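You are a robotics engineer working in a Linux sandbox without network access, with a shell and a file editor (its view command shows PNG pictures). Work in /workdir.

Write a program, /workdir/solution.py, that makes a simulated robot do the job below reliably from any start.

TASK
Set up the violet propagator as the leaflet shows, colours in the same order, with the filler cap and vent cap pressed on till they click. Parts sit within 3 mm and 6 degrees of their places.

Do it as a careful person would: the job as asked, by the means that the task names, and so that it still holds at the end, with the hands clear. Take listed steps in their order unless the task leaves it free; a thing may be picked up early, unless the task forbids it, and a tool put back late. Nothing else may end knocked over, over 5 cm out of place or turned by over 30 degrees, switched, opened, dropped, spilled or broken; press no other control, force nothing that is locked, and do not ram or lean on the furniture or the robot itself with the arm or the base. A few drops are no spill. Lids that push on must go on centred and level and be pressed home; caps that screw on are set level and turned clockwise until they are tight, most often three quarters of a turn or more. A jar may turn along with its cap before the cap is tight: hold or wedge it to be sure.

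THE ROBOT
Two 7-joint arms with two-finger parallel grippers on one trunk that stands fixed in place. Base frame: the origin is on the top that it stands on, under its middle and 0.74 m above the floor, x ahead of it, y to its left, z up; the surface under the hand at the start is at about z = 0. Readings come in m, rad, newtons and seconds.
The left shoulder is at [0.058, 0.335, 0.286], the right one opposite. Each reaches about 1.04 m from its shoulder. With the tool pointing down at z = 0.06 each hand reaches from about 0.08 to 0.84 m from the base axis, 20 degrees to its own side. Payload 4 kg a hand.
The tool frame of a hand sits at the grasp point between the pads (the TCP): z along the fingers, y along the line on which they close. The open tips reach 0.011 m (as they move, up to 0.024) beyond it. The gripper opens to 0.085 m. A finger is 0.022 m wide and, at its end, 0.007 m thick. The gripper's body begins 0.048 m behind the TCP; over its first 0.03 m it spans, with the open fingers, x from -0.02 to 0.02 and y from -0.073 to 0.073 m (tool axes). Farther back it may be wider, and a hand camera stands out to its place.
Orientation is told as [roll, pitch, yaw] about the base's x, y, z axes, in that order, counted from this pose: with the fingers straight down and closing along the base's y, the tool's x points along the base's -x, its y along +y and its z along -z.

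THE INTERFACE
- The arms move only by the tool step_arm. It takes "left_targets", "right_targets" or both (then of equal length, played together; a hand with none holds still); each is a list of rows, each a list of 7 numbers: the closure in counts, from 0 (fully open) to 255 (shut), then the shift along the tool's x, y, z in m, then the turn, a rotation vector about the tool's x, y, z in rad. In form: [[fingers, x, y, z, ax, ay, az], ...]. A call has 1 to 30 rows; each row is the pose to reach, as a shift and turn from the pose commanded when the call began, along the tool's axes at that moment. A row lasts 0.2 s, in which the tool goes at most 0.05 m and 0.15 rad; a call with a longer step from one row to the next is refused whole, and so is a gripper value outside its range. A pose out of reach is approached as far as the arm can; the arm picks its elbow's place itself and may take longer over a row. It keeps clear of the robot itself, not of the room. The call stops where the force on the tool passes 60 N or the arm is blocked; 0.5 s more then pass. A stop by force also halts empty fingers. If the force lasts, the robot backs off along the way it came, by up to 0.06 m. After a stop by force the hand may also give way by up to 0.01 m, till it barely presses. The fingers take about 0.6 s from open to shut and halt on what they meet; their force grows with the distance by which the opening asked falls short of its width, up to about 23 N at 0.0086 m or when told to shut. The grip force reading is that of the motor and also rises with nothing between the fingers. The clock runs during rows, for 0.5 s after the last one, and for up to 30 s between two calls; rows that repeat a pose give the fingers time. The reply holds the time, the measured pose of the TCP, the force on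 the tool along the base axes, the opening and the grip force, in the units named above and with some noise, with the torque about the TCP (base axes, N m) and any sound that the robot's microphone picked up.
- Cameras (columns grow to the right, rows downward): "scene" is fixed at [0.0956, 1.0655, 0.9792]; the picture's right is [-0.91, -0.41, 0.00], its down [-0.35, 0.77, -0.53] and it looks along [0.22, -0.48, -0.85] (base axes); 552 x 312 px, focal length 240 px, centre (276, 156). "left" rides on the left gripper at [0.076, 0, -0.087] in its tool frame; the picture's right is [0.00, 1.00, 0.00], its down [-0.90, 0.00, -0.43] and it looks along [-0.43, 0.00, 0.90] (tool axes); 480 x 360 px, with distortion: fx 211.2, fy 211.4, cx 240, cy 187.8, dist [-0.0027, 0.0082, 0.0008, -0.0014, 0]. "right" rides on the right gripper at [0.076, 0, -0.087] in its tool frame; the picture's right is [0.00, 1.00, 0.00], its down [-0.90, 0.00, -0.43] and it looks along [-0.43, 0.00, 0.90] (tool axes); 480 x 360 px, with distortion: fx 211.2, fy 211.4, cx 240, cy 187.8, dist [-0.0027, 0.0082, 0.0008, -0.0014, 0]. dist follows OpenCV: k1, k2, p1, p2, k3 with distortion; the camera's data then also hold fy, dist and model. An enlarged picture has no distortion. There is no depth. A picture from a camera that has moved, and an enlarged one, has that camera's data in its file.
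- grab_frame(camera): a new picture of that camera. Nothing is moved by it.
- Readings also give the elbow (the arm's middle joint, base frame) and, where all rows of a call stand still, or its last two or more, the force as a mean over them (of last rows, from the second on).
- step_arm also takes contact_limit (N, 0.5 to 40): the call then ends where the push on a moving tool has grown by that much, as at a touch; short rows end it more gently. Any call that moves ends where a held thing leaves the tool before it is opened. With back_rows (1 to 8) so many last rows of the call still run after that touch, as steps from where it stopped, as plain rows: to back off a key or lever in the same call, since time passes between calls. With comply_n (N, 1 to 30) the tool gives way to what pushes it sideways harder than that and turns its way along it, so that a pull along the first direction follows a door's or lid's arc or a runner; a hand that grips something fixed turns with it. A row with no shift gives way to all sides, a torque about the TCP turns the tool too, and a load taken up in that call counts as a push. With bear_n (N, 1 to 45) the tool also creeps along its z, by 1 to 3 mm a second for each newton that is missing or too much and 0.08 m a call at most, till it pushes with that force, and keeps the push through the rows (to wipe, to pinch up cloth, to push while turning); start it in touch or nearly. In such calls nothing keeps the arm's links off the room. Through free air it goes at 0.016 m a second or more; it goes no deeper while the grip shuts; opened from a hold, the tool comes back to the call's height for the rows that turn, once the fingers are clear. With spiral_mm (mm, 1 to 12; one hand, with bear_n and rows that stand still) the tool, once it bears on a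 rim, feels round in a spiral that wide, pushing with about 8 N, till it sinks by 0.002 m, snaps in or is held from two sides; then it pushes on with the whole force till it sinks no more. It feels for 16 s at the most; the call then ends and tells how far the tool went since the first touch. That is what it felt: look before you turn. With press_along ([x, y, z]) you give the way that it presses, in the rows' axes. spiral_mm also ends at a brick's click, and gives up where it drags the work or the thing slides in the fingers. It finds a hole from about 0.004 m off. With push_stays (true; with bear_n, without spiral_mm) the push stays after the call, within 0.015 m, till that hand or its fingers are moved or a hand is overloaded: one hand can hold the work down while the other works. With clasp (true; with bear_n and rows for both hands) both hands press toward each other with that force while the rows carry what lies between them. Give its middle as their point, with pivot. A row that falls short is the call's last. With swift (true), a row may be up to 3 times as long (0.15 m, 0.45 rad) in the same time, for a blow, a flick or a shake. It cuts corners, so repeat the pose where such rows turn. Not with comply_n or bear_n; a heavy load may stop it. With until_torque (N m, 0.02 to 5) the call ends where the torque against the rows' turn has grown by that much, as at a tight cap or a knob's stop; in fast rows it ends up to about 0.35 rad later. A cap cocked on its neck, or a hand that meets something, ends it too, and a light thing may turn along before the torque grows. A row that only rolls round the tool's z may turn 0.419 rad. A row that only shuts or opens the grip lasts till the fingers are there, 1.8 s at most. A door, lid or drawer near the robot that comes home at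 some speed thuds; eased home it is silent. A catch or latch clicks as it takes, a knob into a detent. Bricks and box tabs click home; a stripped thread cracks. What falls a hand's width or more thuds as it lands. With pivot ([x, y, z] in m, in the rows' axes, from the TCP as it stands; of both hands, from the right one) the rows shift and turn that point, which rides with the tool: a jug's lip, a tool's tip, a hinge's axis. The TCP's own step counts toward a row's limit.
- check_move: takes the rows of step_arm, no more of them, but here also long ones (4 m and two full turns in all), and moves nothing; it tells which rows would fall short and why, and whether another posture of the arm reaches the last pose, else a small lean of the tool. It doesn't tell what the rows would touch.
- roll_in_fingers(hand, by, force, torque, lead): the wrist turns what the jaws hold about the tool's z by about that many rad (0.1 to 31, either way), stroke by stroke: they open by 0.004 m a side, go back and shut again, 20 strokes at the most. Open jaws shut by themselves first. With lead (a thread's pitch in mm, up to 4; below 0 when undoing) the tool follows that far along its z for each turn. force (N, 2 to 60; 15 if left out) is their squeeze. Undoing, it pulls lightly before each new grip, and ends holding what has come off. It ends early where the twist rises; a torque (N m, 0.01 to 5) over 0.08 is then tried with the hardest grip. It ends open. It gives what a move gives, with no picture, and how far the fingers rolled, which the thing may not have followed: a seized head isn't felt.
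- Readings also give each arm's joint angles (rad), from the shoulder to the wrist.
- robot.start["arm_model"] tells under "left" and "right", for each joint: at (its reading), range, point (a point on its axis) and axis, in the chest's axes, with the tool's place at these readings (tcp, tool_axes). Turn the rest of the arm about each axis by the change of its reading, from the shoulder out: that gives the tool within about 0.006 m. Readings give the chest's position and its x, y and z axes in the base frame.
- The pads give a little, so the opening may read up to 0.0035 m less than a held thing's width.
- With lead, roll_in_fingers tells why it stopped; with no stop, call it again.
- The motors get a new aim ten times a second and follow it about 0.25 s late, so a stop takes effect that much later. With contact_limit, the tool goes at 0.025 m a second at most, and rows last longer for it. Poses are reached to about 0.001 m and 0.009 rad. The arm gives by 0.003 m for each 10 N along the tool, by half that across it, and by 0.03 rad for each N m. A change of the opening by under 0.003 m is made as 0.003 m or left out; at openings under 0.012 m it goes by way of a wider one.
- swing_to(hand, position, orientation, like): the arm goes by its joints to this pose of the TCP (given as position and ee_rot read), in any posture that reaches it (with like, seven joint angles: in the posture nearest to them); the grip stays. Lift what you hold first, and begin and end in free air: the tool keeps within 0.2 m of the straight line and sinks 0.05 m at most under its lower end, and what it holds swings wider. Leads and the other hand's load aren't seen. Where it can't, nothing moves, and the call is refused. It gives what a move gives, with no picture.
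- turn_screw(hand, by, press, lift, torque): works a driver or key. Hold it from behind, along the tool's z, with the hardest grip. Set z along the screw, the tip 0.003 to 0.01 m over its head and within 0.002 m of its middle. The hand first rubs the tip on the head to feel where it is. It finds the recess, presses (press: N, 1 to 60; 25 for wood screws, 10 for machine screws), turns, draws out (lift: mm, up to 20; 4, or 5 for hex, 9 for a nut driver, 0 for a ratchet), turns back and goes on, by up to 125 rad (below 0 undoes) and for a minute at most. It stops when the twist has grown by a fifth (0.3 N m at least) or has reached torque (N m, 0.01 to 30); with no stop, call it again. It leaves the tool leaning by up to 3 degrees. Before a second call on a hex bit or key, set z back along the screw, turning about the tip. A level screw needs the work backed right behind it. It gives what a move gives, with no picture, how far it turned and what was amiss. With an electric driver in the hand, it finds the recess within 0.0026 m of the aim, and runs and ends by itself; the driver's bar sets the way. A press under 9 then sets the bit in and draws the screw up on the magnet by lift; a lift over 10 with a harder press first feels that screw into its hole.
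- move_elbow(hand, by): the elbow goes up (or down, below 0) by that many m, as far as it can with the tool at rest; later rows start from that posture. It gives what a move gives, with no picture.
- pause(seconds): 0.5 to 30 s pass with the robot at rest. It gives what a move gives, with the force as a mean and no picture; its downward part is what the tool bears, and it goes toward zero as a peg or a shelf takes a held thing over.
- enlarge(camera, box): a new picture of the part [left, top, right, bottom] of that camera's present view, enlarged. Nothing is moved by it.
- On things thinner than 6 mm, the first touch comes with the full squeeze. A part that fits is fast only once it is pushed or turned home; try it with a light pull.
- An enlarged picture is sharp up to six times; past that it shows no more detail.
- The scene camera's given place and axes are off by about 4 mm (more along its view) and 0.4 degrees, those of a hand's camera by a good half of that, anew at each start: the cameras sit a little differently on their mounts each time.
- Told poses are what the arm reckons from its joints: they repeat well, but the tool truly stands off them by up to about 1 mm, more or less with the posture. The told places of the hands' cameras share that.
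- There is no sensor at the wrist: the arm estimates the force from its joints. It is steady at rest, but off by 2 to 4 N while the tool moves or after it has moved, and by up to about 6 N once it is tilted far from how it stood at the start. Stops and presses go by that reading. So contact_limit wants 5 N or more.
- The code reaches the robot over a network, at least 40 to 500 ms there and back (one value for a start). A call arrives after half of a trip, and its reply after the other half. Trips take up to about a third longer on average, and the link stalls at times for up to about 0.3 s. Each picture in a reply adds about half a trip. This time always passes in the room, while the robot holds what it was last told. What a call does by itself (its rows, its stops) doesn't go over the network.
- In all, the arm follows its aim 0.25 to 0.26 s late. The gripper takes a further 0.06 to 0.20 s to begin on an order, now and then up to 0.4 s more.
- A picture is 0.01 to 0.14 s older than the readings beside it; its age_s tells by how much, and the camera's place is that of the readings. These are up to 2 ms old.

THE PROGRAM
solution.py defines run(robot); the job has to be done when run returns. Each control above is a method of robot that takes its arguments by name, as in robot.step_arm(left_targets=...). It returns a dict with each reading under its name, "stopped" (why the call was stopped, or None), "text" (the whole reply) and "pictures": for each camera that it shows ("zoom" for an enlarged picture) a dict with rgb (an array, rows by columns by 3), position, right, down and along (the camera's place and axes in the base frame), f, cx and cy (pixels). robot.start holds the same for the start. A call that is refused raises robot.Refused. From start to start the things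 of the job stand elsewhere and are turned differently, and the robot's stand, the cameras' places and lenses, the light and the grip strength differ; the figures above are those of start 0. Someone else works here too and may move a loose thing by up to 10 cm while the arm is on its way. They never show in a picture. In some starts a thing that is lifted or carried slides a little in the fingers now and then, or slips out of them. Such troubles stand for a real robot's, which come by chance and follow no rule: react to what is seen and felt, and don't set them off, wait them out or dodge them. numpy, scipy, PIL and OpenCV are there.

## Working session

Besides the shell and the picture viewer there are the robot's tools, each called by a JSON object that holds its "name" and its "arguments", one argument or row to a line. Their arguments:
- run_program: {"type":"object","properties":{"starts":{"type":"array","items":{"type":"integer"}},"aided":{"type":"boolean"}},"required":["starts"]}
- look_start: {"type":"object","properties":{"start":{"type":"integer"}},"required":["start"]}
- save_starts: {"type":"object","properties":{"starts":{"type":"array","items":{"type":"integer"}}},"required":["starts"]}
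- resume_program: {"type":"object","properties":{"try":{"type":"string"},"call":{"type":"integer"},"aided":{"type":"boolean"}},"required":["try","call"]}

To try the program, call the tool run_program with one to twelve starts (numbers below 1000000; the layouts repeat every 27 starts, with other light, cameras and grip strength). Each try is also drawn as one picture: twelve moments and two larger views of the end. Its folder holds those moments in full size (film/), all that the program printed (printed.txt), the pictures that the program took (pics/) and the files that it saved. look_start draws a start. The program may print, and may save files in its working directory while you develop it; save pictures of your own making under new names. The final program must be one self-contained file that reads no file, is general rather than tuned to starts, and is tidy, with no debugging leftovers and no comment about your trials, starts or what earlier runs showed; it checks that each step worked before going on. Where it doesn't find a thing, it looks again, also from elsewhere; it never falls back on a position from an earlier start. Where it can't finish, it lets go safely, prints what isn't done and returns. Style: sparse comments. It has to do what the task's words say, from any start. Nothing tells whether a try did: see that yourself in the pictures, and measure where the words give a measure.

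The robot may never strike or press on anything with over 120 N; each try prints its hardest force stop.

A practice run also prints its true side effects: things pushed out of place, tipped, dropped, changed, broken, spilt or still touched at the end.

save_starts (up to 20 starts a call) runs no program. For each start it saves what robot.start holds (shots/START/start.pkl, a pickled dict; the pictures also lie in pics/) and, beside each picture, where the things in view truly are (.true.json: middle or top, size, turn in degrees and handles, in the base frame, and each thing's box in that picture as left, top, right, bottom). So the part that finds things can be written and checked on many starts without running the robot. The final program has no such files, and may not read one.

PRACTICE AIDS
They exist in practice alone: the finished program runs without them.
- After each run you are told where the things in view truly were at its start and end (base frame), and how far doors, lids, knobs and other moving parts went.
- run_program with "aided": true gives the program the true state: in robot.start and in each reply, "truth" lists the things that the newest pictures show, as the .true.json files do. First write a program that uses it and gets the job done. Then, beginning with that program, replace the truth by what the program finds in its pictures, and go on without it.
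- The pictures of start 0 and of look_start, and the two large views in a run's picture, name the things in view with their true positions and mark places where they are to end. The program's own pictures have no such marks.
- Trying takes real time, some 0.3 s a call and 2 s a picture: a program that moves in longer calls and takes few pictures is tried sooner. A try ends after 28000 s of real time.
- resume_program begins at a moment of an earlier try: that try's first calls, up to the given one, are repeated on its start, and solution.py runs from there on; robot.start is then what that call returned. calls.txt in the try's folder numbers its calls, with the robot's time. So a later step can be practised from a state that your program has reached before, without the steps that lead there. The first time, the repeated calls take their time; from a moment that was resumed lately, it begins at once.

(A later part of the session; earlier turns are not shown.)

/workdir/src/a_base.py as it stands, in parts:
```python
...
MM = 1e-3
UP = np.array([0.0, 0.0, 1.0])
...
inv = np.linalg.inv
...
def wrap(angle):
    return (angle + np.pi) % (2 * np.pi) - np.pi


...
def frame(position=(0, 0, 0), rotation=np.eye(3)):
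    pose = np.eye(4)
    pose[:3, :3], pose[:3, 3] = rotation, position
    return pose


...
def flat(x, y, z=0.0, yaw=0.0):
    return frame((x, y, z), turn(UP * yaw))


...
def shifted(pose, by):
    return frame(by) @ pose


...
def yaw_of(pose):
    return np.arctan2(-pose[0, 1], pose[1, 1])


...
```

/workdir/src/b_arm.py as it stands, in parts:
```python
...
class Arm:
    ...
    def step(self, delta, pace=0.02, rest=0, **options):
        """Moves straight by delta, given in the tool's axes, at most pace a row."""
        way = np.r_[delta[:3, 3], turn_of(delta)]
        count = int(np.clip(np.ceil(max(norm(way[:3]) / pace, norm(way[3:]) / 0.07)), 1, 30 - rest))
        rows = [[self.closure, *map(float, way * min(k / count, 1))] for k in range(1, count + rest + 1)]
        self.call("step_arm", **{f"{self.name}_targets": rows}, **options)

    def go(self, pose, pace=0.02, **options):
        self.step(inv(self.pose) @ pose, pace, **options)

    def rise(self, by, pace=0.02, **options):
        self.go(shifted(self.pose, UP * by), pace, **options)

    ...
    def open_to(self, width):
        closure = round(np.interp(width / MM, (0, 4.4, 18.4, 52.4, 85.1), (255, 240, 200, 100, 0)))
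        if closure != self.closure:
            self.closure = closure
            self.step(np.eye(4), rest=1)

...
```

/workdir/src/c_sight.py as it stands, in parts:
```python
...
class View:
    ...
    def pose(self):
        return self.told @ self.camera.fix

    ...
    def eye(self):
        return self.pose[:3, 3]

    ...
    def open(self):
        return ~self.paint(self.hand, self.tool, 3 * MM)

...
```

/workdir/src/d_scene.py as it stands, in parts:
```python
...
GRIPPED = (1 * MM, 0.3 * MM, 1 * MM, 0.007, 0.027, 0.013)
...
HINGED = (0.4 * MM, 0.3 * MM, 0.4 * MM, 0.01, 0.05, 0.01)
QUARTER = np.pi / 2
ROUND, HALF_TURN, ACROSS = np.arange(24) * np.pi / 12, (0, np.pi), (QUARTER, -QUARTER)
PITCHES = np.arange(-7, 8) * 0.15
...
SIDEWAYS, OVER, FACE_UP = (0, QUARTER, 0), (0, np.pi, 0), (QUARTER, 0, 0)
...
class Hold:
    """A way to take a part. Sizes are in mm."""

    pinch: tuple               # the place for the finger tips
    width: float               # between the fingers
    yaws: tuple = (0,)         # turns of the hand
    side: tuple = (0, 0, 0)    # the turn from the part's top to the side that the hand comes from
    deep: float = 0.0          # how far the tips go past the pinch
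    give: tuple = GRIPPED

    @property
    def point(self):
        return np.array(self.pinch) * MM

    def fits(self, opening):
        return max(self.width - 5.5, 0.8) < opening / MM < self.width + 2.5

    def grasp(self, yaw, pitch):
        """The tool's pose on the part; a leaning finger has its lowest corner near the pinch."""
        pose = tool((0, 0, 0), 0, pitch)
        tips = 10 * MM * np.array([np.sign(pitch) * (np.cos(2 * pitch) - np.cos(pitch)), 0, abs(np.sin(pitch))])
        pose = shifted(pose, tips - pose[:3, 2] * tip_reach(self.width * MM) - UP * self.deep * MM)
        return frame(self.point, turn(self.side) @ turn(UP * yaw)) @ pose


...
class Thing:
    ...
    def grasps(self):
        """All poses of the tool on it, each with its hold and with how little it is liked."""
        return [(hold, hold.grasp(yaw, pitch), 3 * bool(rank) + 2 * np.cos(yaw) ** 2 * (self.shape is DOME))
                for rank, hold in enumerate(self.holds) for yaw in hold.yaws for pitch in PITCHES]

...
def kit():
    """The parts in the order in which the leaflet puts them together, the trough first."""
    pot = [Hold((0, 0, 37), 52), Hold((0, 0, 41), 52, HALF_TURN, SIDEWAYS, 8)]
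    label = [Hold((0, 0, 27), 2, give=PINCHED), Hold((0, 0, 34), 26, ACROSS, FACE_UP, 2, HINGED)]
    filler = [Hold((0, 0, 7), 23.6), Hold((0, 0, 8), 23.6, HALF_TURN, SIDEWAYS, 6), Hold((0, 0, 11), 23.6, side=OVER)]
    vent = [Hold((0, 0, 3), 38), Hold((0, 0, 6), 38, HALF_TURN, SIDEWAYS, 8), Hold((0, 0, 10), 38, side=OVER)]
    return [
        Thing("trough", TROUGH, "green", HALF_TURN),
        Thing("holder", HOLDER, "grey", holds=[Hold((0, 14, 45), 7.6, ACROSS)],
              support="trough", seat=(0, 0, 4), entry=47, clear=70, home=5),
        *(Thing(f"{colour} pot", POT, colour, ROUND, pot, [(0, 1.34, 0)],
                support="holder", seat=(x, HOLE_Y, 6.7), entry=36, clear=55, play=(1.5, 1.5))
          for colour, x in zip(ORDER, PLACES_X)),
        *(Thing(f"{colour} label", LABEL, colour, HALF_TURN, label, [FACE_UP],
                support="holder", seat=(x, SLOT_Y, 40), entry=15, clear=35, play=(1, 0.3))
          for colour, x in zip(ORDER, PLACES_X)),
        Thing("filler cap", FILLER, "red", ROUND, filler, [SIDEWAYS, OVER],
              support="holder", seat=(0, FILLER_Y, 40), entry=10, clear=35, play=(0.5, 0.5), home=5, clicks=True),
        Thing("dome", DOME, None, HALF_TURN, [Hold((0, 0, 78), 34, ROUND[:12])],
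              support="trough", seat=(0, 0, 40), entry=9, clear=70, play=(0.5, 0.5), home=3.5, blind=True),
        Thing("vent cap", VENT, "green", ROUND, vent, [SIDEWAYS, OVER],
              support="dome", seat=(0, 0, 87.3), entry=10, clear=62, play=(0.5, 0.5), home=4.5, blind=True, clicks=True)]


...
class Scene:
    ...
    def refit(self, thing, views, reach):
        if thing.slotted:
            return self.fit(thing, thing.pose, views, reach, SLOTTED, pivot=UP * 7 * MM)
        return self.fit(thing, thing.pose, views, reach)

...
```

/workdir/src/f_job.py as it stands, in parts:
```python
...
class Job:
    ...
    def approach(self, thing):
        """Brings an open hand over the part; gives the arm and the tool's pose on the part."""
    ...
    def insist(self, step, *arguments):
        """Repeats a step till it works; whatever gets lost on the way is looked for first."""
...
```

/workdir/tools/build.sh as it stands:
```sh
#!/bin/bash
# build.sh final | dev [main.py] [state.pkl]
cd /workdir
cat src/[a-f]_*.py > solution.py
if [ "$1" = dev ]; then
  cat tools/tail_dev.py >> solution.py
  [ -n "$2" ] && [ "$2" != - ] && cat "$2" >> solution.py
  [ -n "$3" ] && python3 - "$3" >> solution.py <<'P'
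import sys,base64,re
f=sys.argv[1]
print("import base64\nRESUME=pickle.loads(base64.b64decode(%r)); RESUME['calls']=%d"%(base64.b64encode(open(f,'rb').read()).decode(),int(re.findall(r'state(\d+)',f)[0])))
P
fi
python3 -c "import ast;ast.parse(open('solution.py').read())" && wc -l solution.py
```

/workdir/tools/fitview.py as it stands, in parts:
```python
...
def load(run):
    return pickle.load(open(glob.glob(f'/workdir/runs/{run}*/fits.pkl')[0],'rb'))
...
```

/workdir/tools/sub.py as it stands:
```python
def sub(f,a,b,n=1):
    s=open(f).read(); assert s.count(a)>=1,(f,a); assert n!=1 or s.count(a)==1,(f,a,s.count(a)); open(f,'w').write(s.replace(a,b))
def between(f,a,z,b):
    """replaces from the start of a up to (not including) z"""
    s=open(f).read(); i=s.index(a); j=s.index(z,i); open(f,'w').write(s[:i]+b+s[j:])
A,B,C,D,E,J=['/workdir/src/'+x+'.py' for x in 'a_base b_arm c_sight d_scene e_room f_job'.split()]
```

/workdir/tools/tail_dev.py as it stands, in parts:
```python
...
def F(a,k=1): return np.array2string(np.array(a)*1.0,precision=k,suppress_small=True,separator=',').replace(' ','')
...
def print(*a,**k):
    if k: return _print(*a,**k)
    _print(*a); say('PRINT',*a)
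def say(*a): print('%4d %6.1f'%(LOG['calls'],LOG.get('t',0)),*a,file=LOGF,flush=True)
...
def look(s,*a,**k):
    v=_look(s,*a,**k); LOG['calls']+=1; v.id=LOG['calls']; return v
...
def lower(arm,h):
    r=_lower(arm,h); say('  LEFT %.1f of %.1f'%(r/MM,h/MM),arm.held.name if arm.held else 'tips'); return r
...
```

```bash
cd /workdir && cat src/c_sight.py src/e_room.py
```

```text
# ---------------------------------------------------------------- pictures

# Colours as log(red / green) and log(blue / green), counted from those of the table.
PALETTE = (("wood", 0, 0), ("wood", 0.1, -0.2), ("grey", -0.13, 0.22), ("grey", -0.18, 0.36),
           ("green", -0.45, -0.03), ("green", -0.5, -0.45), ("green", -0.65, 0.15),
           ("blue", -0.38, 0.6), ("blue", -0.55, 0.9), ("purple", 0.2, 0.66), ("purple", 0.38, 1.0),
           ("pink", 0.27, 0.32), ("pink", 0.5, 0.45), ("red", 0.58, 0.03), ("red", 1.0, 0.15),
           ("yellow", 0.05, -0.7))


def camera_pose(picture):
    axes = np.column_stack([picture["right"], picture["down"], picture["along"]])
    return frame(picture["position"], Rotation.from_matrix(axes).as_matrix())


class Camera:
    """What has been learnt about a hand's camera: its seat and the table's colour in it."""

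    def __init__(self):
        self.fix, self.fitted, self.table = np.eye(4), False, None


class View:
    def __init__(self, picture, camera, width):
        rgb = np.asarray(picture["rgb"], np.float32)
        self.camera, self.size = camera, np.array(rgb.shape[1::-1])
        self.f, self.centre = picture["f"], np.array([picture["cx"], picture["cy"]]) - 0.5
        self.told = camera_pose(picture)
        self.tool = self.told @ inv(MOUNT)
        self.hand = hand_solids(round(width / MM))[:9]
        self.tint = np.log(cv2.GaussianBlur(rgb, (0, 0), 0.5 + self.f / 1200) + 3)
        self.tone = cv2.GaussianBlur(np.sqrt(rgb + 4), (0, 0), 1.0)

    @property
    def pose(self):
        return self.told @ self.camera.fix

    @property
    def eye(self):
        return self.pose[:3, 3]

    @cached_property
    def open(self):
        return ~self.paint(self.hand, self.tool, 3 * MM)

    @cached_property
    def colours(self):
        tint = self.tint - self.camera.table
        red, blue = tint[..., 0] - tint[..., 1], tint[..., 2] - tint[..., 1]
        nearest = np.argmin([(red - r) ** 2 + (blue - b) ** 2 for _, r, b in PALETTE], 0)
        names = np.array([entry[0] for entry in PALETTE])
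        masks = {name: (names == name)[nearest] for name in names}
        masks["label"] = np.any([masks[name] for name in ORDER], 0)
        masks["soil"] = masks["green"] | masks["grey"]
        return masks

    def project(self, points):
        pose = self.pose
        local = (points - pose[:3, 3]) @ pose[:3, :3]
        return local[..., :2] / np.maximum(local[..., 2:], 5 * MM) * self.f + self.centre

    def ground(self, pixels, z):
        rays = np.c_[(pixels - self.centre) / self.f, np.ones(len(pixels))] @ self.pose[:3, :3].T
        return self.eye + rays * (z - self.eye[2]) / np.minimum(rays[:, 2:], -0.05)

    def at(self, image, points):
        column, row = np.round(self.project(points)).astype(int).T
        return image[row, column]

    def frames(self, points, border=4):
        pixels = self.project(points)
        return ((pixels > border) & (pixels < self.size - 1 - border)).all(-1)

    def shows(self, points, things=()):
        """Which points lie in the picture with neither the hand nor things before them."""
        shown = self.frames(points)
        for solids, pose, grow in [(self.hand, self.tool, 1.5 * MM)] + list(things):
            back = inv(pose)
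            eye = apply(back, self.eye)
            for solid in solids:
                shown[shown] = solid.entry(eye, apply(back, points[shown]), grow) == 1
        return shown

    def paint(self, solids, pose, grow=0.0):
        mask = np.zeros(self.size[::-1], np.uint8)
        for solid in solids:
            self.fill(mask, apply(pose, solid.corners + grow * solid.outward), 1)
        return mask > 0

    def fill(self, mask, corners, value):
        pixels = np.round(np.clip(self.project(corners), -2e4, 2e4) * 8).astype(np.int32)
        cv2.fillConvexPoly(mask, cv2.convexHull(pixels), value, shift=3)

    def scan(self, image, pixels, across, steps):
        """The picture along short lines through the pixels."""
        line = pixels[:, None] + across[:, None] * steps[:, None]
        along = (across[:, ::-1] * (-1, 1))[:, None]
        return sum(cv2.remap(image, (line + along * side).astype(np.float32), None, cv2.INTER_LINEAR,
                             borderMode=cv2.BORDER_REPLICATE) for side in (-2.5, 0, 2.5)) / 3


# ---------------------------------------------------------------- fitting shapes

class Edges:
    """The edges in a picture that lie near points on a shape's own edges."""

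    def __init__(self, fit, view, reach):
        eye, self.middle = apply(inv(fit.pose), view.eye), apply(fit.pose, fit.pivot)
        points, along = fit.shape.edge_points(eye, max(4 * norm(self.middle - view.eye) / view.f, 0.8 * MM))
        points, along = apply(fit.pose, points), along @ fit.pose[:3, :3].T
        shown = view.shows(points, fit.blockers)
        self.fit, self.view, self.points, self.count = fit, view, points[shown], shown.sum()
        if self.count < 6:
            return
        local = apply(inv(view.pose), self.points)
        plane = np.cross(local, along[shown] @ view.pose[:3, :3])
        plane /= norm(plane[:, :2], axis=1)[:, None] + 1e-12
        self.normal, self.pixel = plane @ view.pose[:3, :3].T, local[:, 2] / view.f
        self.blur = np.maximum(0.5 * self.pixel, 0.15 * MM)
        self.by_shape = np.c_[self.normal, np.cross(self.points - self.middle, self.normal)]
        self.by_camera = -np.c_[plane, np.cross(local, plane)]
        self.span = max(2, int(np.ceil(reach / np.median(self.pixel))))
        self.steps, self.line = np.arange(-self.span, self.span + 1), (view.project(self.points), plane[:, :2])
        tone = view.scan(view.tone, *self.line, np.arange(-self.span - 2, self.span + 3))
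        slope = norm(tone[:, 2:] - tone[:, :-2], axis=2)
        before, here, after = slope[:, :-2], slope[:, 1:-1], slope[:, 2:]
        self.peaks = here * ((here >= before) & (here > after))
        self.fine = np.clip(0.5 * (before - after) / np.minimum(before - 2 * here + after, -1e-6), -0.5, 0.5)

    def nearest(self):
        """For each point, the way to the likeliest edge and how clear that is."""
        liking = np.sqrt(self.peaks) * np.exp(-0.5 * (self.steps / (0.6 * self.span)) ** 2)
        best = np.arange(self.count), liking.argmax(1)
        return (self.steps[best[1]] + self.fine[best]) * self.pixel, np.clip(2 * self.peaks[best] - 0.5, 0, 1)

    def merits(self, moves, slack):
        """How clear an edge each point lies on after each of the moves."""
        width = max(slack / np.median(self.pixel), 0.8)
        near = -0.5 * (np.arange(-int(3 * width), int(3 * width) + 1) / width) ** 2
        merit = grey_dilation(0.7 * np.log(np.clip(self.peaks - 0.2, 1e-9, 2)), structure=near[None],
                              mode="constant", cval=-20)
        steps = np.round(moves @ self.by_shape.T / self.pixel).astype(int) + self.span + 1
        merits = np.pad(np.exp(merit), ((0, 0), (1, 1)))[np.arange(self.count), np.clip(steps, 0, 2 * self.span + 2)]
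        if self.fit.colour and self.fit.shape not in (TROUGH, STAND) and self.inward.any():
            change = self.colour_change(moves, width)
            merits[:, self.inward != 0] = merits[:, self.inward != 0] * (1 + 0.8 * change) + 1.5 * change
        return merits

    @cached_property
    def inward(self):
        """For each point, the side on which the shape's colour lies; 0 where both sides are alike."""
        back = inv(self.fit.pose)
        first, second = (self.fit.shape.coloured(apply(back, self.view.eye), apply(back, self.points + way * self.normal))[0]
                         for way in (-0.5 * MM, 0.5 * MM))
        return second.astype(int) - first

    def colour_change(self, moves, width):
        """How much more of the shape's colour lies inside its outline than outside."""
        view, outline = self.view, self.inward != 0
        own = cv2.GaussianBlur(view.colours[self.fit.colour].astype(np.float32), (0, 0), 0.7 * width)
        points, (_, across) = self.points[outline], self.line
        pixels = view.project(points + moves[:, None, :3] + np.cross(moves[:, None, 3:], points - self.middle))
        inward = (across * self.inward[:, None])[outline] * max(np.clip(view.f / 200, 2, 4), width)
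        inside, outside = (cv2.remap(own, (pixels + side).astype(np.float32), None, cv2.INTER_LINEAR)
                           for side in (inward, -inward))
        return inside - outside


class Fit:
    """A shape's pose, moved till its edges lie on those in the pictures.

    give tells how far its pivot may stray from rest, along and about the axes of a level frame.
    """

    def __init__(self, shape, colour, pose, give, blockers, rest, axes=None, pivot=None):
        self.shape, self.colour, self.pose, self.blockers, self.rest = shape, colour, pose, blockers, rest
        self.pivot = shape.middle if pivot is None else pivot
        axes = np.kron(np.eye(2), level(rest if axes is None else axes)[:3, :3])
        self.firmness = axes / np.array(give, float) ** 2 @ axes.T
        self.hits, self.support, self.share, self.score = 0, 0.0, 1.0, 0.0

    @property
    def middle(self):
        return apply(self.pose, self.shape.middle)

    def strayed(self):
        return np.r_[apply(self.pose, self.pivot) - apply(self.rest, self.pivot), turn_of(self.pose @ inv(self.rest))]

    def move(self, step):
        pivot = frame(apply(self.pose, self.pivot))
        self.pose = pivot @ twist(step) @ inv(pivot) @ self.pose

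    def edges(self, views, reach):
        return [edges for edges in (Edges(self, view, reach) for view in views) if edges.count >= 6]

    def weights(self, slopes):
        """Edges that run in a rare direction count for more."""
        weights = np.sum(slopes @ inv(slopes.T @ slopes / MM ** 2 + self.firmness) * slopes, 1) ** 0.7
        return weights / weights.sum()

    def explore(self, views, reach):
        """Tries many moves of up to reach at once, and makes the best."""
        found, dice = self.edges(views, 1.5 * reach), np.random.default_rng(0)
        if not found:
            return
        firmness = self.firmness + np.diag(np.repeat([1.6 / reach, 0.8 * self.shape.length / reach], 3) ** 2)
        root = np.linalg.cholesky(inv(firmness))
        weights = self.weights(np.vstack([edges.by_shape for edges in found]))
        best = -np.linalg.solve(firmness, self.firmness @ self.strayed())[None]
        for spread in (1, 0.4, 0.2, 0.1, 0.05):
            moves = np.vstack([best, best[np.arange(1500) % len(best)] + spread * dice.normal(size=(1500, 6)) @ root.T])
            off = moves + self.strayed()
            merit = np.hstack([edges.merits(moves, 0.25 * MM + 0.12 * spread * reach) for edges in found]) @ weights
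            order = np.argsort(0.01 * np.sum(off @ self.firmness * off, 1) - merit)
            best = moves[order[:int(60 * spread) + 5]]
        self.move(best[0])

    def refine(self, views, reaches, camera=None):
        """Draws the edges onto the nearest ones; with camera, its seat on the hand is fitted too."""
        seat = np.repeat([3 * MM, 0.006], 3) if camera else np.full(6, 1e-9)
        firmness = block_diag(self.firmness, np.diag(1 / seat ** 2))
        for reach in reaches:
            rows = [(*edges.nearest(), edges.blur, np.full(edges.count, min(1, 60 / edges.count)),
                     np.c_[edges.by_shape, edges.by_camera]) for edges in self.edges(views, reach)]
            if not rows:
                return
            misfit, weight, blur, share, slope = map(np.concatenate, zip(*rows))
            off = np.r_[self.strayed(), np.r_[camera.fix[:3, 3], turn_of(camera.fix)] if camera else np.zeros(6)]
            step, scale = np.zeros(12), np.maximum(reach / 2.5, 1.5 * blur)
            for _ in range(8):
                trust = weight * share / (1 + ((misfit - slope @ step) / scale) ** 2) ** 2 / blur ** 2
                step = np.linalg.solve(slope.T @ (slope * trust[:, None]) + firmness,
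                                       slope.T @ (trust * misfit) - firmness @ off)
            met = (np.abs(misfit - slope @ step) < 2.5 * blur) & (weight > 0.2)
            self.hits, self.support = met.sum(), met @ self.weights(slope[:, :6]) * min(len(met) / 20, 1)
            self.move(step[:6])
            if camera:
                camera.fix = camera.fix @ twist(step[6:])

    def settle(self, views, reach):
        self.explore(views, reach)
        if reach > 3 * MM:
            self.explore(views, 2 * MM)
        self.refine(views, (0.9 * MM, 0.6 * MM, 0.6 * MM))


def overlap(shape, colour, pose, views, ignored):
    """How well the shape's outline covers its colour, and no more than that, from 0 to 1."""
    areas, own, soil = np.zeros((3, 4))
    for view, skip in zip(views, ignored):
        if not view.frames(apply(pose, shape.corners)).any():
            continue
        # Zones: 1 round the shape, 2 on it, 3 in its wells.
        zones = np.zeros(view.size[::-1], np.uint8)
        view.fill(zones, apply(pose, shape.corners + 9 * MM * np.sign(shape.corners - shape.middle)), 1)
        left, upper, wide, high = cv2.boundingRect(zones)
        for solid in shape.solids:
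            view.fill(zones, apply(pose, solid.corners), 2)
        for x, y, radius, _, top in shape.wells / MM:
            if apply(inv(pose), view.eye)[2] > top * MM:
                view.fill(zones, apply(pose, ring(x, y, radius, top)), 3)
        window = np.s_[upper:upper + high, left:left + wide]
        zones = zones[window] * ~skip[window]
        areas += np.bincount(zones.ravel(), minlength=4)
        own += np.bincount(zones[view.colours[colour][window]], minlength=4)
        soil += np.bincount(zones[view.colours["soil"][window]], minlength=4)
    planted = 0.1 + 0.9 * min(1, 1.5 * (soil[3] + 10) / (areas[3] + 10)) if shape is POT else 1
    return own[2] / (areas[2] + own[1] + own[3] + 10) * (1 - 0.8 * (own[1] / (areas[1] + 1)) ** 2) * planted


def climb(score, pose, stride, swing, ways):
    """Shifts pose along the ways, and turns it on the table, while its score grows."""
    best = score(pose)
    while stride > 1.2 * MM:
        tries = [shifted(pose, stride * way) for way in np.vstack([ways, -ways])]
        if swing:
            tries += [frame(pose[:3, 3], turn(UP * way * stride * swing) @ pose[:3, :3]) for way in (1, -1)]
        scores = [score(other) for other in tries]
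        if max(scores) > best:
            best, pose = max(scores), tries[np.argmax(scores)]
        else:
            stride /= 2
    return best, pose


def blobs(view, mask, z):
    """Patches of a mask as they lie at height z: middle, direction and length."""
    mask = (mask & view.open).astype(np.uint8)
    count, labels = cv2.connectedComponents(cv2.dilate(mask, np.ones((3, 3), np.uint8)))
    labels *= mask
    for k in np.flatnonzero(np.bincount(labels.ravel(), minlength=count)[1:] >= 5) + 1:
        points = view.ground(np.argwhere(labels == k)[:, ::-1], z)[:, :2]
        middle, sides, angle = cv2.minAreaRect(points.astype(np.float32))
        yield np.array(middle), np.radians(angle + 90 * (sides[1] > sides[0])), max(sides)


# ---------------------------------------------------------------- keeping clear

DICE = np.random.default_rng(0)


class Room:
    """What one arm has to keep clear of, as maps of heights with ever wider margins."""

    CORNER, CELLS = np.array([-0.8, -1.2]), (2000, 2800)
    COSTS = {25: 0.0, 15: 0.1, 8: 0.4, 4: 1.0, 2: 2.0, 0: 5.0}

    def __init__(self, scene, arm, other_body, left_out=()):
        self.arm, self.other = arm, other_body
        blocks = [apply(thing.pose, solid.corners) for thing in scene.others(*left_out) for solid in thing.shape.bulk]
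        blocks += [apply(pose, rect(0, 97 + z * LEAN / 2, half / MM, 97 - z * LEAN / 2, z + 12))
                   for pose, half in scene.leaflets for z in range(0, 265, 12)]
        blocks += [ring(*spot / MM, 20, 135) for spot in scene.clutter]
        self.walls = ConvexHull(np.vstack([block[:, :2] for block in blocks] + scene.visited)).equations
        blocks += [solid.corners for solid in MAST]
        blocks += [ring(*foot[:2] / MM, 50, 340) for foot in (arm.kin.shoulder, other_body[0])]
        outlines = sorted(((int(np.ceil(block[:, 2].max() / MM)), cv2.convexHull(self.cells(block)[:, ::-1].copy()))
                           for block in blocks), key=lambda entry: entry[0])
        self.heights = {}
        for margin in (55, *self.COSTS):
            self.heights[margin] = heights = np.zeros(self.CELLS, np.int16)
            for top, outline in outlines:
                cv2.fillConvexPoly(heights, outline, top)
                cv2.polylines(heights, [outline], True, top, max(1, 2 * margin))

    def cells(self, points):
        return np.clip(np.round((points[:, :2] - self.CORNER) / MM), 0, np.array(self.CELLS) - 1).astype(np.int32)

    def free(self, points, margin, upward=1.0):
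        i, j = self.cells(points).T
        return bool(np.all(points[:, 2] / MM - margin * upward > self.heights[margin][i, j]))

    def outside(self, points):
        """How far the points stand out of the space that is known to have no wall in it."""
        return max(0.0, (points[:, :2] @ self.walls[:, :2].T + self.walls[:, 2]).max())

    def leeway(self, joints):
        """What the links have to spare before the mast and from the other arm; below 0 if they meet anything."""
        body = self.arm.body(joints)
        if not self.free(body[24:-3], 55):
            return -1.0
        return min(np.hypot(np.maximum(body[:-3, 0], 0), body[:-3, 1]).min() - 0.1, cdist(body, self.other).min() - 0.125)

    def rate(self, pose, widths, lift):
        """The cost of having the hand at pose and straight above it, with the joint angles."""
        cost = 0.0
        for width in widths:
            hand = hand_points(round(width / MM))
            upward = np.clip((hand[:, 2].max() - hand[:, 2] - 0.01) / 0.05, 0, 1)
            points = apply(pose, hand) + UP * 2 * MM
            cost = max(cost, next((c for m, c in self.COSTS.items() if self.free(points, m, upward)), np.inf))
        outside = self.outside(points[::20])
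        if cost == np.inf or outside > 0.12:
            return np.inf, None
        postures = []
        for height in (0, lift):
            postures.append(self.arm.kin.posture(shifted(pose, UP * height)))
            leeway = -1 if postures[-1] is None else self.leeway(postures[-1])
            if leeway < 0:
                return np.inf, None
            cost += 40 * max(0, 0.03 - leeway)
        spare = np.min(np.abs(np.array(postures)[:, :, None] - self.arm.kin.range))
        return cost + 20 * outside + 8 * max(0, 0.25 - spare) + 3 * max(0, 0.7 - postures[1][3]), postures[0]

    def passable(self, start, end, margin):
        arm = self.arm
        points = hand_points(round(arm.width / MM))[::2]
        if arm.held:
            points = np.vstack([points, apply(arm.grip, arm.held.shape.skin[::2])])
        tilt = max(tilt_of(arm.kin.forward(joints)[0] @ arm.grip) for joints in (start, end)) if arm.held else 0
        count = int(np.max(np.abs(end - start) * (50, 50, 40, 40, 25, 25, 15)) * (15 / margin) ** 0.5) + 1
        for part in DICE.permutation(np.linspace(0, 1, count + 1)):
            joints = start + part * (end - start)
            pose = arm.kin.forward(joints)[0]
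            world = apply(pose, points)
            if (not self.free(world, margin) or self.outside(world[::20]) > 0.13 or self.leeway(joints) < 0
                    or arm.held and tilt_of(pose @ arm.grip) > tilt + 0.4):
                return False
        return True

    def waypoint(self, start, end):
        """A posture somewhere between two others, or None."""
        arm = self.arm
        along, turned = (arm.kin.forward(start + part * (end - start))[0] for part in DICE.uniform(-0.1, 1.1, 2))
        if arm.held:
            like = arm.kin.forward((start, end)[DICE.integers(2)])[0]
            turned = flat(0, 0, 0, yaw_of(turned) - yaw_of(like)) @ like
        bearing = arm.kin.bearing(along[:3, 3]) + DICE.normal(0, 0.2)
        position = arm.kin.around(bearing, DICE.uniform(0.14, 0.66), DICE.uniform(0.12, 0.42))
        return arm.kin.posture(frame(position, turned[:3, :3]))

    def route(self, goal):
        """Postures that lead from over the hand's place to over the goal."""
        arm, ends = self.arm, []
        for pose in (arm.pose, goal):
            lifted = [(rise, arm.kin.posture(shifted(pose, UP * rise), 0.02)) for rise in (0, 0.03, 0.06, 0.1, 0.16, 0.24)]
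            ends.append([(rise, joints) for rise, joints in lifted if joints is not None])
        ends[0] = [(0, arm.joints)] + [entry for entry in ends[0] if entry[0]]
        for margin, extra in ((15, 0), (15, 100), (8, 250), (4, 250)) if ends[1] else ():
            entries = ends[0] + ends[1] + [(0, self.waypoint(arm.joints, ends[1][0][1])) for _ in range(extra)]
            role = [0] * len(ends[0]) + [1] * len(ends[1]) + [2] * extra
            kept = [k for k, (_, joints) in enumerate(entries) if joints is not None and self.passable(joints, joints, margin)]
            nodes = np.array([entries[k][1] for k in kept]).reshape(-1, 7)
            costs = np.full((len(kept) + 2,) * 2, np.inf)
            costs[:-2, :-2] = cdist(nodes, nodes, w=(1, 4, 1, 1, 0.5, 0.5, 0.3)) + 0.3
            for node, k in enumerate(kept):
                if role[k] < 2:
                    costs[node, role[k] - 2] = costs[role[k] - 2, node] = 0.01 + 6 * entries[k][0]
            checked = set()
            for _ in range(3000):
                before = dijkstra(costs, indices=len(kept), return_predecessors=True)[1]
                if before[-1] < 0:
                    break
                path = [before[-1]]
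                while before[path[0]] != len(kept):
                    path.insert(0, before[path[0]])
                for a, b in zip(path, path[1:]):
                    if (a, b) not in checked and not self.passable(nodes[a], nodes[b], margin):
                        costs[a, b] = costs[b, a] = np.inf
                        break
                    checked.add((a, b))
                else:
                    return entries[kept[path[0]]][0], nodes[path]
        raise NoWay(f"the {arm.name} arm finds no free way")

    def travel(self, goal):
        arm = self.arm
        for _ in range(2):
            rise, knots = self.route(goal)
            if not rise:
                break
            arm.rise(rise)
        for start, end in zip(knots, knots[1:]):
            hops = int(np.max(np.abs(end - start) / (0.8, 0.8, 1.5, 1.2, 1.5, 1.5, 2.6))) + 1
            for joints in np.linspace(start, end, hops + 1)[1:]:
                arm.swing(joints)
        if gap(arm.pose, goal) > 4 * MM:
            arm.go(goal)

    def viewpoint(self, point, distance, dislike=lambda pose: 0):
        """A free pose of the tool that aims the camera at point, past what the hand holds."""
        arm, options = self.arm, []
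        leans = [arm.pose] if arm.held else [tool((0, 0, 0), 0, pitch) for pitch in (-0.3, 0, 0.25, 0.5, 0.75, 1.0)]
        aim = distance * np.array([0, -0.4 if arm.held else -0.15, 1])
        for yaw, lean in itertools.product(np.arange(16) * np.pi / 8, leans):
            pose = frame(rotation=turn(UP * yaw) @ lean[:3, :3])
            pose[:3, 3] = point - apply(pose @ MOUNT, aim)
            cost, joints = self.rate(pose, [arm.width], 0.02)
            if cost < 1 and self.passable(joints, joints, 15):
                options.append((3 * cost + dislike(pose) + 0.15 * norm(joints - arm.joints), len(options), pose))
        if not options:
            raise NoWay(f"the {arm.name} arm finds no place to look from")
        return min(options)[2]
```

```bash
cd /workdir && ls v | head -50; ls tools; ls runs/025_start130 | head -30; sed -n '/^def MAIN(job): job.assemble/,$p' solution.py | cut -c1-220 | head -70
```

```text
a.png
b.png
c.png
f.png
lay.png
p0.txt
sv0.png
sv12.png
sv16.png
sv21.png
sv23.png
sv24.png
sv25.png
sv4.png
sv7.png
sv9.png
brief.sh
build.sh
eng.py
fit_holder.py
fit_rest.py
fitview.py
holder.pkl
lib0.py
lib1.py
mont.py
off.py
pic.py
seg.sh
show_survey.py
state.py
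stats.py
sub.py
t.py
t_dome.py
t_find.py
t_lying.py
t_margin.py
t_plan.py
t_refit.py
t_stand.py
t_why.py
tail_dev.py
tail_survey.py
truth.py
calls.txt
film
film.png
fits.pkl
log.txt
pics
printed.txt
solution.py
def MAIN(job): job.assemble()
def MAIN(job):
    th=job.scene['blue label']
    arm,g=job.approach(th); t=th.pose@g
    for w,dz in ((25,0),(24,0),(22.5,0),(21,0),(25,-1.5),(23.5,-1.5),(22,-1.5),(24,.8)):
        arm.open_to(.032)
        arm.go(shifted(t,UP*8*MM),.005); f=job.scene.refit(th,[arm.look(th.handle)],6*MM); th.pose=f.pose; t=th.pose@g
        arm.go(shifted(t,UP*dz*MM),.002,rest=2); F0=arm.force
        arm.open_to(w*MM); arm.step(np.eye(4),rest=2); say('ask',w,'dz',dz,'z %.1f'%(arm.pose[2,3]/MM),'w %.1f'%(arm.width/MM),F(F0),F(arm.force),re.findall(r'left_grip_force.*',arm.text))
        arm.rise(.015,.003); v=arm.look(th.handle); say('lifted w %.1f'%(arm.width/MM),re.findall(r'left_grip_force.*',arm.text)); arm.rise(-.013,.003)
    arm.open_to(.04); arm.rise(.05)
import base64
RESUME=pickle.loads(base64.b64decode('gASVkt8AAAAAAAB9lCiMBnRoaW5nc5R9lCiMBnRyb3VnaJR9lCiMBHBvc2WUjBZudW1weS5fY29yZS5tdWx0aWFycmF5lIwMX3JlY29uc3RydWN0lJOUjAVudW1weZSMB25kYXJyYXmUk5RLAIWUQwFilIeUUpQoSwFLBEsEhpRoCYwFZHR5cG
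```

```bash
cd /workdir && cut -c1-200 runs/025_start130/log.txt | tail -60; python3 - <<'P'
import json,glob
f=sorted(glob.glob('shots/0/pics/*scene*.true.json'))[0]
d=json.load(open(f))
for t in (d if isinstance(d,list) else d.get('things',d)):
    if 'label' in str(t).lower(): print(t)
P
```

```text
 240  529.7 PLAN blue label left hold 1 yaw -11 pitch 0 inpart 90 3.1s
 245  539.7   measure#0 blue label score 0.61 sup 0.86 col 0.91 at [525.3,395.6,0.9] -98.5 tilt 90 chg [0.1,-0.2,-0.2][-0.1,-0.2,0.]
 248  544.4   fit#1 blue label sup 0.88 col 0.91 at [525.3,395.8,0.9] -99.1 chg [-0.2,-0.1,0.][-0.,0.1,0.] 
 251  550.0 ask 25 dz 0 z 24.9 w 24.5 [1.2,0.,-0.4] [0.6,0.,2.2] ['left_grip_force: 0.1']
 253  551.8 lifted w 24.5 ['left_grip_force: 0.0']
 257  556.8   fit#2 blue label sup 0.85 col 0.92 at [525.3,396.9,1.] -105.3 chg [-1.1,0.1,0.2][-0.,-0.1,-0.] 
 260  562.5 ask 24 dz 0 z 25.8 w 23.5 [0.5,-1.2,-1.3] [-0.3,-2.1,2.5] ['left_grip_force: 0.4']
 262  564.3 lifted w 23.5 ['left_grip_force: 0.0']
 266  569.2   fit#3 blue label sup 0.88 col 0.90 at [524.9,394.,0.9] -91.6 chg [2.9,-0.1,-0.2][0.1,-0.2,0.] 
 269  575.1 ask 22.5 dz 0 z 25.9 w 22.1 [0.1,-0.6,-0.6] [-0.4,-0.4,5.5] ['left_grip_force: 0.4']
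 271  576.9 lifted w 21.6 ['left_grip_force: 0.1']
 275  581.9   fit#4 blue label sup 0.91 col 0.92 at [524.,392.7,0.9] -106.2 chg [1.4,0.1,0.6][-0.,0.6,-0.] 
 278  587.9 ask 21 dz 0 z 25.9 w 17.3 [0.4,-1.4,0.3] [-1.4,-2.,5.1] ['left_grip_force: 0.8']
 280  589.7 lifted w 20.9 ['left_grip_force: 0.1']
 284  594.7   fit#5 blue label sup 0.87 col 0.89 at [524.9,394.9,0.9] -89.9 chg [-2.2,-0.,-0.5][0.,2.8,0.] 
 287  600.5 ask 25 dz -1.5 z 25.7 w 22.3 [-0.5,-1.5,3.9] [-0.6,-1.2,9.9] ['left_grip_force: 2.1']
 289  602.4 lifted w 24.7 ['left_grip_force: 0.0']
 293  607.4   fit#6 blue label sup 0.86 col 0.91 at [524.6,393.3,0.9] -43.1 chg [1.6,0.1,0.][0.,0.7,0.] 
 296  617.8 ask 23.5 dz -1.5 z 25.7 w 23.3 [1.4,-0.2,4.6] [0.9,0.1,7.4] ['left_grip_force: 0.1']
 298  619.6 lifted w 23.3 ['left_grip_force: 0.0']
 302  625.1   fit#7 blue label sup 0.88 col 0.91 at [524.3,398.7,1.2] -127.4 chg [-5.3,0.2,1.1][-0.,0.5,-0.] 
 305  631.1 ask 22 dz -1.5 z 26.1 w 19.9 [0.8,-3.6,2.9] [0.1,0.,7.1] ['left_grip_force: 6.0']
 305  632.4    STOP step_arm stopped in row 4 (left hand): the held thing left the too [491.4,404.7,26.1] [490.5,404.,32.] w 22.3
 306  632.4 GAVE UP the left arm stopped in row 4 (left hand): the held thing left the tool; the commanded pose is now the measured one
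 309  639.4 PRINT Not in place: blue label, yellow label, purple label, filler cap, dome, vent cap.
{'name': 'pink plant label', 'centre': [0.42, 0.192, 0.03], 'size': [0.026, 0.002, 0.044], 'yaw': -99.0, 'tilt': 1, 'foot_top_z': [0.008, 0.052]}
{'name': 'blue plant label', 'centre': [0.433, 0.271, 0.03], 'size': [0.026, 0.002, 0.044], 'yaw': -99.0, 'tilt': 1, 'foot_top_z': [0.008, 0.052]}
{'name': 'yellow plant label', 'centre': [0.414, 0.152, 0.03], 'size': [0.026, 0.002, 0.044], 'yaw': -99.0, 'tilt': 1, 'foot_top_z': [0.008, 0.052]}
{'name': 'purple plant label', 'centre': [0.425, 0.231, 0.03], 'size': [0.026, 0.002, 0.044], 'yaw': -99.0, 'tilt': 1, 'foot_top_z': [0.008, 0.052]}
```

```bash
cd /workdir && ls runs/024_start130/*.pkl runs/023_start130/*.pkl; cat > v/m1.py <<'P'
def MAIN(job):
    th=job.scene['blue label']
    arm,g=job.approach(th); t=th.pose@g
    def tozz(t,z):
        t=t.copy(); t[2,3]=z
        arm.go(t,.002,rest=2)
        for _ in range(3):
            d=z-arm.pose[2,3]
            if abs(d)<.12*MM: break
            arm.step(frame((0,0,-d)),.002,rest=2)
    for w,z in ((23,25.2),(23,24.8),(23,24.5),(23,24.2),(0,25.0),(0,24.6),(0,24.3)):
        arm.open_to(.032)
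        arm.go(shifted(t,UP*8*MM),.005); f=job.scene.refit(th,[arm.look(th.handle)],6*MM); th.pose=f.pose; t=th.pose@g
        tozz(t,z*MM); F0=arm.force; z0=arm.pose[2,3]
        arm.open_to(w*MM); arm.step(np.eye(4),rest=2); say('ask',w,'z0 %.1f'%(z0/MM),'z %.1f'%(arm.pose[2,3]/MM),'w %.1f'%(arm.width/MM),F(F0),F(arm.force),re.findall(r'left_grip_force.*',arm.text))
        try:
            arm.rise(.015,.003); v=arm.look(th.handle); say('lifted w %.1f'%(arm.width/MM),re.findall(r'left_grip_force.*',arm.text)); arm.rise(-.013,.003)
        except Trouble: arm.rise(.005)
    arm.open_to(.04); arm.rise(.05)
P
tools/build.sh dev v/m1.py runs/024_start130/state240.pkl || ls runs/02[34]_start130; head -5 runs/025_start130/calls.txt | cut -c1-150
```

```text
runs/023_start130/fits.pkl
runs/023_start130/state181.pkl
runs/023_start130/state193.pkl
runs/023_start130/state204.pkl
runs/023_start130/state218.pkl
runs/023_start130/state230.pkl
runs/023_start130/state240.pkl
runs/023_start130/state257.pkl
runs/023_start130/state274.pkl
runs/023_start130/state290.pkl
runs/023_start130/state307.pkl
runs/023_start130/state323.pkl
runs/023_start130/state340.pkl
runs/024_start130/fits.pkl
2024 solution.py
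1 6.7 s swing_to
2 10.4 s swing_to
3 14.0 s swing_to
4 16.4 s swing_to
5 18.7 s swing_toTraceback (most recent call last):
  File "<stdin>", line 3, in <module>
FileNotFoundError: [Errno 2] No such file or directory: 'runs/024_start130/state240.pkl'
```

```bash
cd /workdir && tools/build.sh dev v/m1.py runs/023_start130/state240.pkl
```

```text
2026 solution.py
```

{"name": "resume_program", "arguments": {
  "try": "023_start130",
  "call": 240
}}

```text
start 130: the program ran to its end; ended at 666 s after 90 calls; force stops 0; side effects: none; picture: runs/026_start130/film.png
truly, at the start (base frame, m): water trough middle [0.375, 0.585, 0.024], turned -88.0 degrees; pot holder middle [0.315, 0.858, 0.034], turned -1.0 degrees; pink pot middle [0.108, 0.617, 0.037], turned 137.0 degrees; pink plant label middle [0.518, 0.323, 0.03], turned -110.0 degrees; blue pot middle [0.243, 0.578, 0.037], turned -20.0 degrees; blue plant label middle [0.546, 0.398, 0.03], turned -110.0 degrees; yellow pot middle [0.206, 0.213, 0.037], turned 12.0 degrees; yellow plant label middle [0.504, 0.286, 0.03], turned -110.0 degrees; purple pot middle [0.146, 0.495, 0.037], turned 126.0 degrees; purple plant label middle [0.531, 0.361, 0.03], turned -110.0 degrees; clear dome middle [0.265, 1.011, 0.048], turned -173.0 degrees; filler cap middle [0.204, 0.738, 0.008], turned 158.0 degrees; vent cap middle [0.271, 0.442, 0.007], turned -164.0 degrees; hanger hook middle [0.345, 0.065, 0.071], turned -90.0 degrees; hook block middle [0.345, 0.065, 0.01], turned -90.0 degrees; ant moat middle [0.235, 0.065, 0.013], turned -90.0 degrees
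truly, at the end (base frame, m): water trough middle [0.375, 0.585, 0.024], turned -88.0 degrees; pot holder middle [0.376, 0.586, 0.038], turned -88.0 degrees; pink pot middle [0.385, 0.704, 0.048], turned 117.0 degrees; blue pot middle [0.388, 0.635, 0.048], turned -33.0 degrees; blue plant label middle [0.501, 0.397, 0.001], turned -99.0 degrees; yellow pot middle [0.392, 0.539, 0.048], turned 77.0 degrees; purple pot middle [0.395, 0.468, 0.048], turned 93.0 degrees; purple plant label middle [0.535, 0.36, 0.03], turned -111.0 degrees; clear dome middle [0.265, 1.011, 0.048], turned -173.0 degrees; filler cap middle [0.204, 0.738, 0.008], turned 158.0 degrees; vent cap middle [0.271, 0.442, 0.007], turned -164.0 degrees; nectar dish middle [0.3, -0.32, 0.048], turned -90.0 degrees
Not in place: blue label, yellow label, purple label, filler cap, dome, vent cap.
```

```bash
cd /workdir && cut -c1-200 $(ls -d runs/026*)/log.txt | tail -40
```

```text
 240  529.7 PLAN blue label left hold 1 yaw -11 pitch 0 inpart 90 3.0s
 245  539.5   measure#0 blue label score 0.53 sup 0.83 col 0.90 at [525.3,395.5,0.9] -88.9 tilt 90 chg [0.2,-0.2,-0.3][-0.1,-0.2,0.]
 248  544.0   fit#1 blue label sup 0.86 col 0.91 at [525.1,395.7,1.] -120.1 chg [-0.2,0.1,0.2][0.,-0.,-0.] 
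 254  553.7 ask 23 z0 25.9 z 26.2 w 22.8 [1.,-1.7,-2.1] [0.4,-1.4,-1.9] ['left_grip_force: 0.0']
 256  555.6 lifted w 22.8 ['left_grip_force: 0.0']
 260  560.3   fit#2 blue label sup 0.91 col 0.91 at [524.9,396.1,1.] -86.8 chg [-0.3,0.,0.4][-0.,0.,0.] 
 266  570.3 ask 23 z0 25.6 z 26.1 w 22.8 [1.2,-1.1,-1.6] [1.3,-1.1,0.3] ['left_grip_force: 0.1']
 268  572.1 lifted w 22.8 ['left_grip_force: 0.1']
 272  576.9   fit#3 blue label sup 0.90 col 0.91 at [524.5,396.6,0.9] -97.8 chg [-0.4,-0.1,0.5][-0.,0.1,-0.] 
 278  586.7 ask 23 z0 24.1 z 25.9 w 22.3 [-0.2,-1.4,-0.2] [-0.1,-2.1,2.2] ['left_grip_force: 0.1']
 280  588.6 lifted w 22.3 ['left_grip_force: 0.1']
 284  593.5   fit#4 blue label sup 0.88 col 0.91 at [524.2,396.3,0.9] -90.2 chg [0.4,-0.,0.2][-0.,0.,0.] 
 290  608.0 ask 23 z0 23.7 z 25.6 w 23.5 [0.7,-0.9,-1.3] [0.2,-1.1,1.6] ['left_grip_force: 0.1']
 292  609.8 lifted w 23.3 ['left_grip_force: 0.0']
 296  614.8   fit#5 blue label sup 0.91 col 0.91 at [523.8,397.5,0.8] -103.2 chg [-1.2,-0.1,0.7][0.,0.1,-0.] 
 301  623.5     l step_arm {} moved [0.6,0.4,1.6] z 26.2 F [1.,-0.5,1.5] w 0.0 
 302  624.9 ask 0 z0 24.6 z 26.2 w 0.0 [-0.4,-1.8,-1.1] [1.,-0.7,1.5] ['left_grip_force: 25.3']
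 302  626.2    STOP step_arm stopped in row 4 (left hand): the held thing left the too [491.2,404.9,26.2] [490.1,404.8,33.3] w 0.0
 307  630.1   fit#6 blue label sup 0.89 col 0.92 at [523.7,397.8,0.9] -103.1 chg [-0.2,0.1,0.1][-0.,-0.,-0.] 
 312  638.6     l step_arm {} moved [0.3,0.1,0.7] z 26.0 F [-0.1,-1.6,0.7] w 0.0 
 313  640.0 ask 0 z0 25.3 z 26.0 w 0.0 [0.4,-1.8,-1.6] [0.1,-1.5,0.9] ['left_grip_force: 25.9']
 313  641.3    STOP step_arm stopped in row 4 (left hand): the held thing left the too [490.3,404.3,26.] [489.9,404.8,33.5] w 0.0
 318  645.1   fit#7 blue label sup 0.87 col 0.92 at [523.4,395.9,0.8] -76.3 chg [1.9,-0.1,-0.1][0.1,1.,0.] 
 323  653.8     l step_arm {} moved [0.8,0.7,2.2] z 26.0 F [-0.2,1.1,2.9] w 0.0 
 324  655.2 ask 0 z0 23.8 z 26.0 w 0.0 [-1.2,0.4,-2.5] [-0.2,1.3,2.8] ['left_grip_force: 26.0']
 324  656.5    STOP step_arm stopped in row 4 (left hand): the held thing left the too [491.,402.9,26.] [489.9,401.4,33.5] w 0.0
 330  666.2 PRINT Not in place: blue label, yellow label, purple label, filler cap, dome, vent cap.
```

```bash
cd /workdir && cat > v/m1.py <<'P'
def MAIN(job):
    th=job.scene['blue label']
    arm,g=job.approach(th); base=th.pose@g
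    def gf(): return re.findall(r'left_grip_force.*',arm.text)[0][-5:]
    for name,pinch,wid,yaw,pitch,mode in (('lean',34,26,0,.45,'t'),('lean-',34,26,0,-.45,'t'),('bear10',34,26,0,0,10),('bear25',34,26,0,0,25),('leanbear',34,26,0,.45,10),
            ('long',22,44,1,0,'t'),('longbear',22,44,1,0,15),('stem',11,12,0,0,'t'),('stembear',11,12,0,0,15),('longlean',22,44,1,.45,'t')):
        h=Hold((0,0,pinch),wid,(0,),FACE_UP,1)
        c=[th.pose@flat(0,0,0,a)@h.grasp(y+yaw*QUARTER,pitch) for a in HALF_TURN for y in ACROSS]
        t=min((p for p in c if p[2,2]<0),key=lambda p:abs(wrap(yaw_of(p)-yaw_of(base)-.1)))
        arm.open_to((wid+7)*MM)
        arm.go(shifted(t,UP*12*MM),.01); f=job.scene.refit(th,[arm.look(th.handle)],6*MM); t=f.pose@inv(th.pose)@t; th.pose=f.pose
        arm.go(shifted(t,UP*3*MM),.005)
        arm.rise(-.008,.001,contact_limit=5); z0=arm.pose[2,3]; F0=arm.force
        try:
            if mode=='t': arm.open_to(0)
            else:
                arm.step(np.eye(4),rest=4,bear_n=mode); z0=arm.pose[2,3]; F0=arm.force
                arm.closure=255; arm.step(np.eye(4),rest=5,bear_n=mode)
            say('##',name,'z0 %.1f'%(z0/MM),'z %.1f'%(arm.pose[2,3]/MM),'w %.1f'%(arm.width/MM),F(F0),F(arm.force),gf())
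            arm.rise(.015,.003); say('## lifted w %.1f'%(arm.width/MM),gf())
            if arm.width>5*MM: arm.look(th.handle); arm.rise(-.013,.003); arm.open_to((wid+7)*MM)
        except Trouble: pass
        arm.rise(.02)
    arm.open_to(.04); arm.rise(.05)
P
tools/build.sh dev v/m1.py runs/023_start130/state240.pkl
```

```text
2031 solution.py
```

{"name": "resume_program", "arguments": {
  "try": "023_start130",
  "call": 240
}}

```text
start 130: the program ran to its end; ended at 608 s after 46 calls; force stops 0; side effects: none; picture: runs/027_start130/film.png
truly, at the start (base frame, m): water trough middle [0.375, 0.585, 0.024], turned -88.0 degrees; pot holder middle [0.315, 0.858, 0.034], turned -1.0 degrees; pink pot middle [0.108, 0.617, 0.037], turned 137.0 degrees; pink plant label middle [0.518, 0.323, 0.03], turned -110.0 degrees; blue pot middle [0.243, 0.578, 0.037], turned -20.0 degrees; blue plant label middle [0.546, 0.398, 0.03], turned -110.0 degrees; yellow pot middle [0.206, 0.213, 0.037], turned 12.0 degrees; yellow plant label middle [0.504, 0.286, 0.03], turned -110.0 degrees; purple pot middle [0.146, 0.495, 0.037], turned 126.0 degrees; purple plant label middle [0.531, 0.361, 0.03], turned -110.0 degrees; clear dome middle [0.265, 1.011, 0.048], turned -173.0 degrees; filler cap middle [0.204, 0.738, 0.008], turned 158.0 degrees; vent cap middle [0.271, 0.442, 0.007], turned -164.0 degrees; hanger hook middle [0.345, 0.065, 0.071], turned -90.0 degrees; hook block middle [0.345, 0.065, 0.01], turned -90.0 degrees; ant moat middle [0.235, 0.065, 0.013], turned -90.0 degrees
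truly, at the end (base frame, m): water trough middle [0.375, 0.585, 0.024], turned -88.0 degrees; pot holder middle [0.376, 0.586, 0.038], turned -88.0 degrees; pink pot middle [0.385, 0.704, 0.048], turned 117.0 degrees; blue pot middle [0.388, 0.635, 0.048], turned -33.0 degrees; blue plant label middle [0.503, 0.409, 0.001], turned -100.0 degrees; yellow pot middle [0.392, 0.539, 0.048], turned 77.0 degrees; purple pot middle [0.395, 0.468, 0.048], turned 93.0 degrees; purple plant label middle [0.535, 0.36, 0.03], turned -111.0 degrees; clear dome middle [0.265, 1.011, 0.048], turned -173.0 degrees; filler cap middle [0.204, 0.738, 0.008], turned 158.0 degrees; vent cap middle [0.271, 0.442, 0.007], turned -164.0 degrees; nectar dish middle [0.3, -0.32, 0.048], turned -90.0 degrees
Not in place: blue label, yellow label, purple label, filler cap, dome, vent cap.
```

```bash
cd /workdir && grep -E '##|STOP|fit#|GAVE|Error' $(ls -d runs/027*)/log.txt | cut -c1-160 | tail -50
```

```text
 248  545.3   fit#1 blue label sup 0.92 col 0.93 at [525.,395.9,1.1] 82.6 chg [-0.2,0.1,0.4][0.1,0.1,0.] 
 251  551.0 ## lean z0 25.9 z 26.4 w 25.9 [1.1,-1.,-2.] [1.2,-0.5,-1.6]  36.2
 252  552.8 ## lifted w 25.9  35.7
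 258  561.0   fit#2 blue label sup 0.91 col 0.92 at [525.4,396.5,1.] -101.2 chg [-0.7,-0.1,-0.3][-0.1,0.4,0.] 
 261  566.7 ## lean- z0 25.9 z 26.4 w 25.9 [1.2,-2.3,-0.7] [1.5,-2.5,0.1]  35.6
 262  568.7 ## lifted w 25.9  35.9
 268  575.6   fit#3 blue label sup 0.91 col 0.91 at [524.5,396.9,0.9] -90.7 chg [-0.2,-0.1,0.9][0.,0.1,0.] 
 272  584.2 ## bear10 z0 23.5 z 25.8 w 0.0 [-3.9,-0.9,9.6] [-0.6,-2.1,9.1]  25.9
 272  585.9    STOP step_arm stopped in row 5 (left hand): the held thing left the too [493.,403.7,25.8] [490.4,403.5,33.2] w 0.0
 277  589.8   fit#4 blue label sup 0.86 col 0.91 at [525.9,400.4,1.] -111.8 chg [-3.8,0.1,-0.7][0.,0.7,-0.] 
 281  598.3 ## bear25 z0 23.5 z 25.6 w 0.0 [-7.3,-1.3,25.7] [-1.8,-3.9,25.]  25.6
 282  600.1 ## lifted w 0.0  29.2
 282  601.0    STOP step_arm stopped in row 1 (left hand): the held thing left the too [492.4,406.4,26.9] [492.4,406.2,32.] w 0.0
 283  601.0 GAVE UP the left arm stopped in row 1 (left hand): the held thing left the tool; the commanded pose is now the measured one
```

```bash
cd /workdir && python3 - <<'P'
exec(open('/workdir/tools/sub.py').read())
sub(D,"""    give: tuple = GRIPPED

""","""    give: tuple = GRIPPED
    lean: float = 0.0          # the least that the hand has to lean

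""")
sub(D,"Hold((0, 0, 34), 26, ACROSS, FACE_UP, 2, HINGED)]","Hold((0, 0, 34), 26, ACROSS, FACE_UP, 2, HINGED, 0.4)]")
sub(D,"for rank, hold in enumerate(self.holds) for yaw in hold.yaws for pitch in PITCHES]","for rank, hold in enumerate(self.holds) for yaw in hold.yaws for pitch in PITCHES[abs(PITCHES) >= hold.lean]]")
P
cat > v/m1.py <<'P'
def MAIN(job):
    job.insist(job.install,job.scene['blue label'])
P
tools/build.sh dev v/m1.py runs/023_start130/state240.pkl
```

```text
2010 solution.py
```

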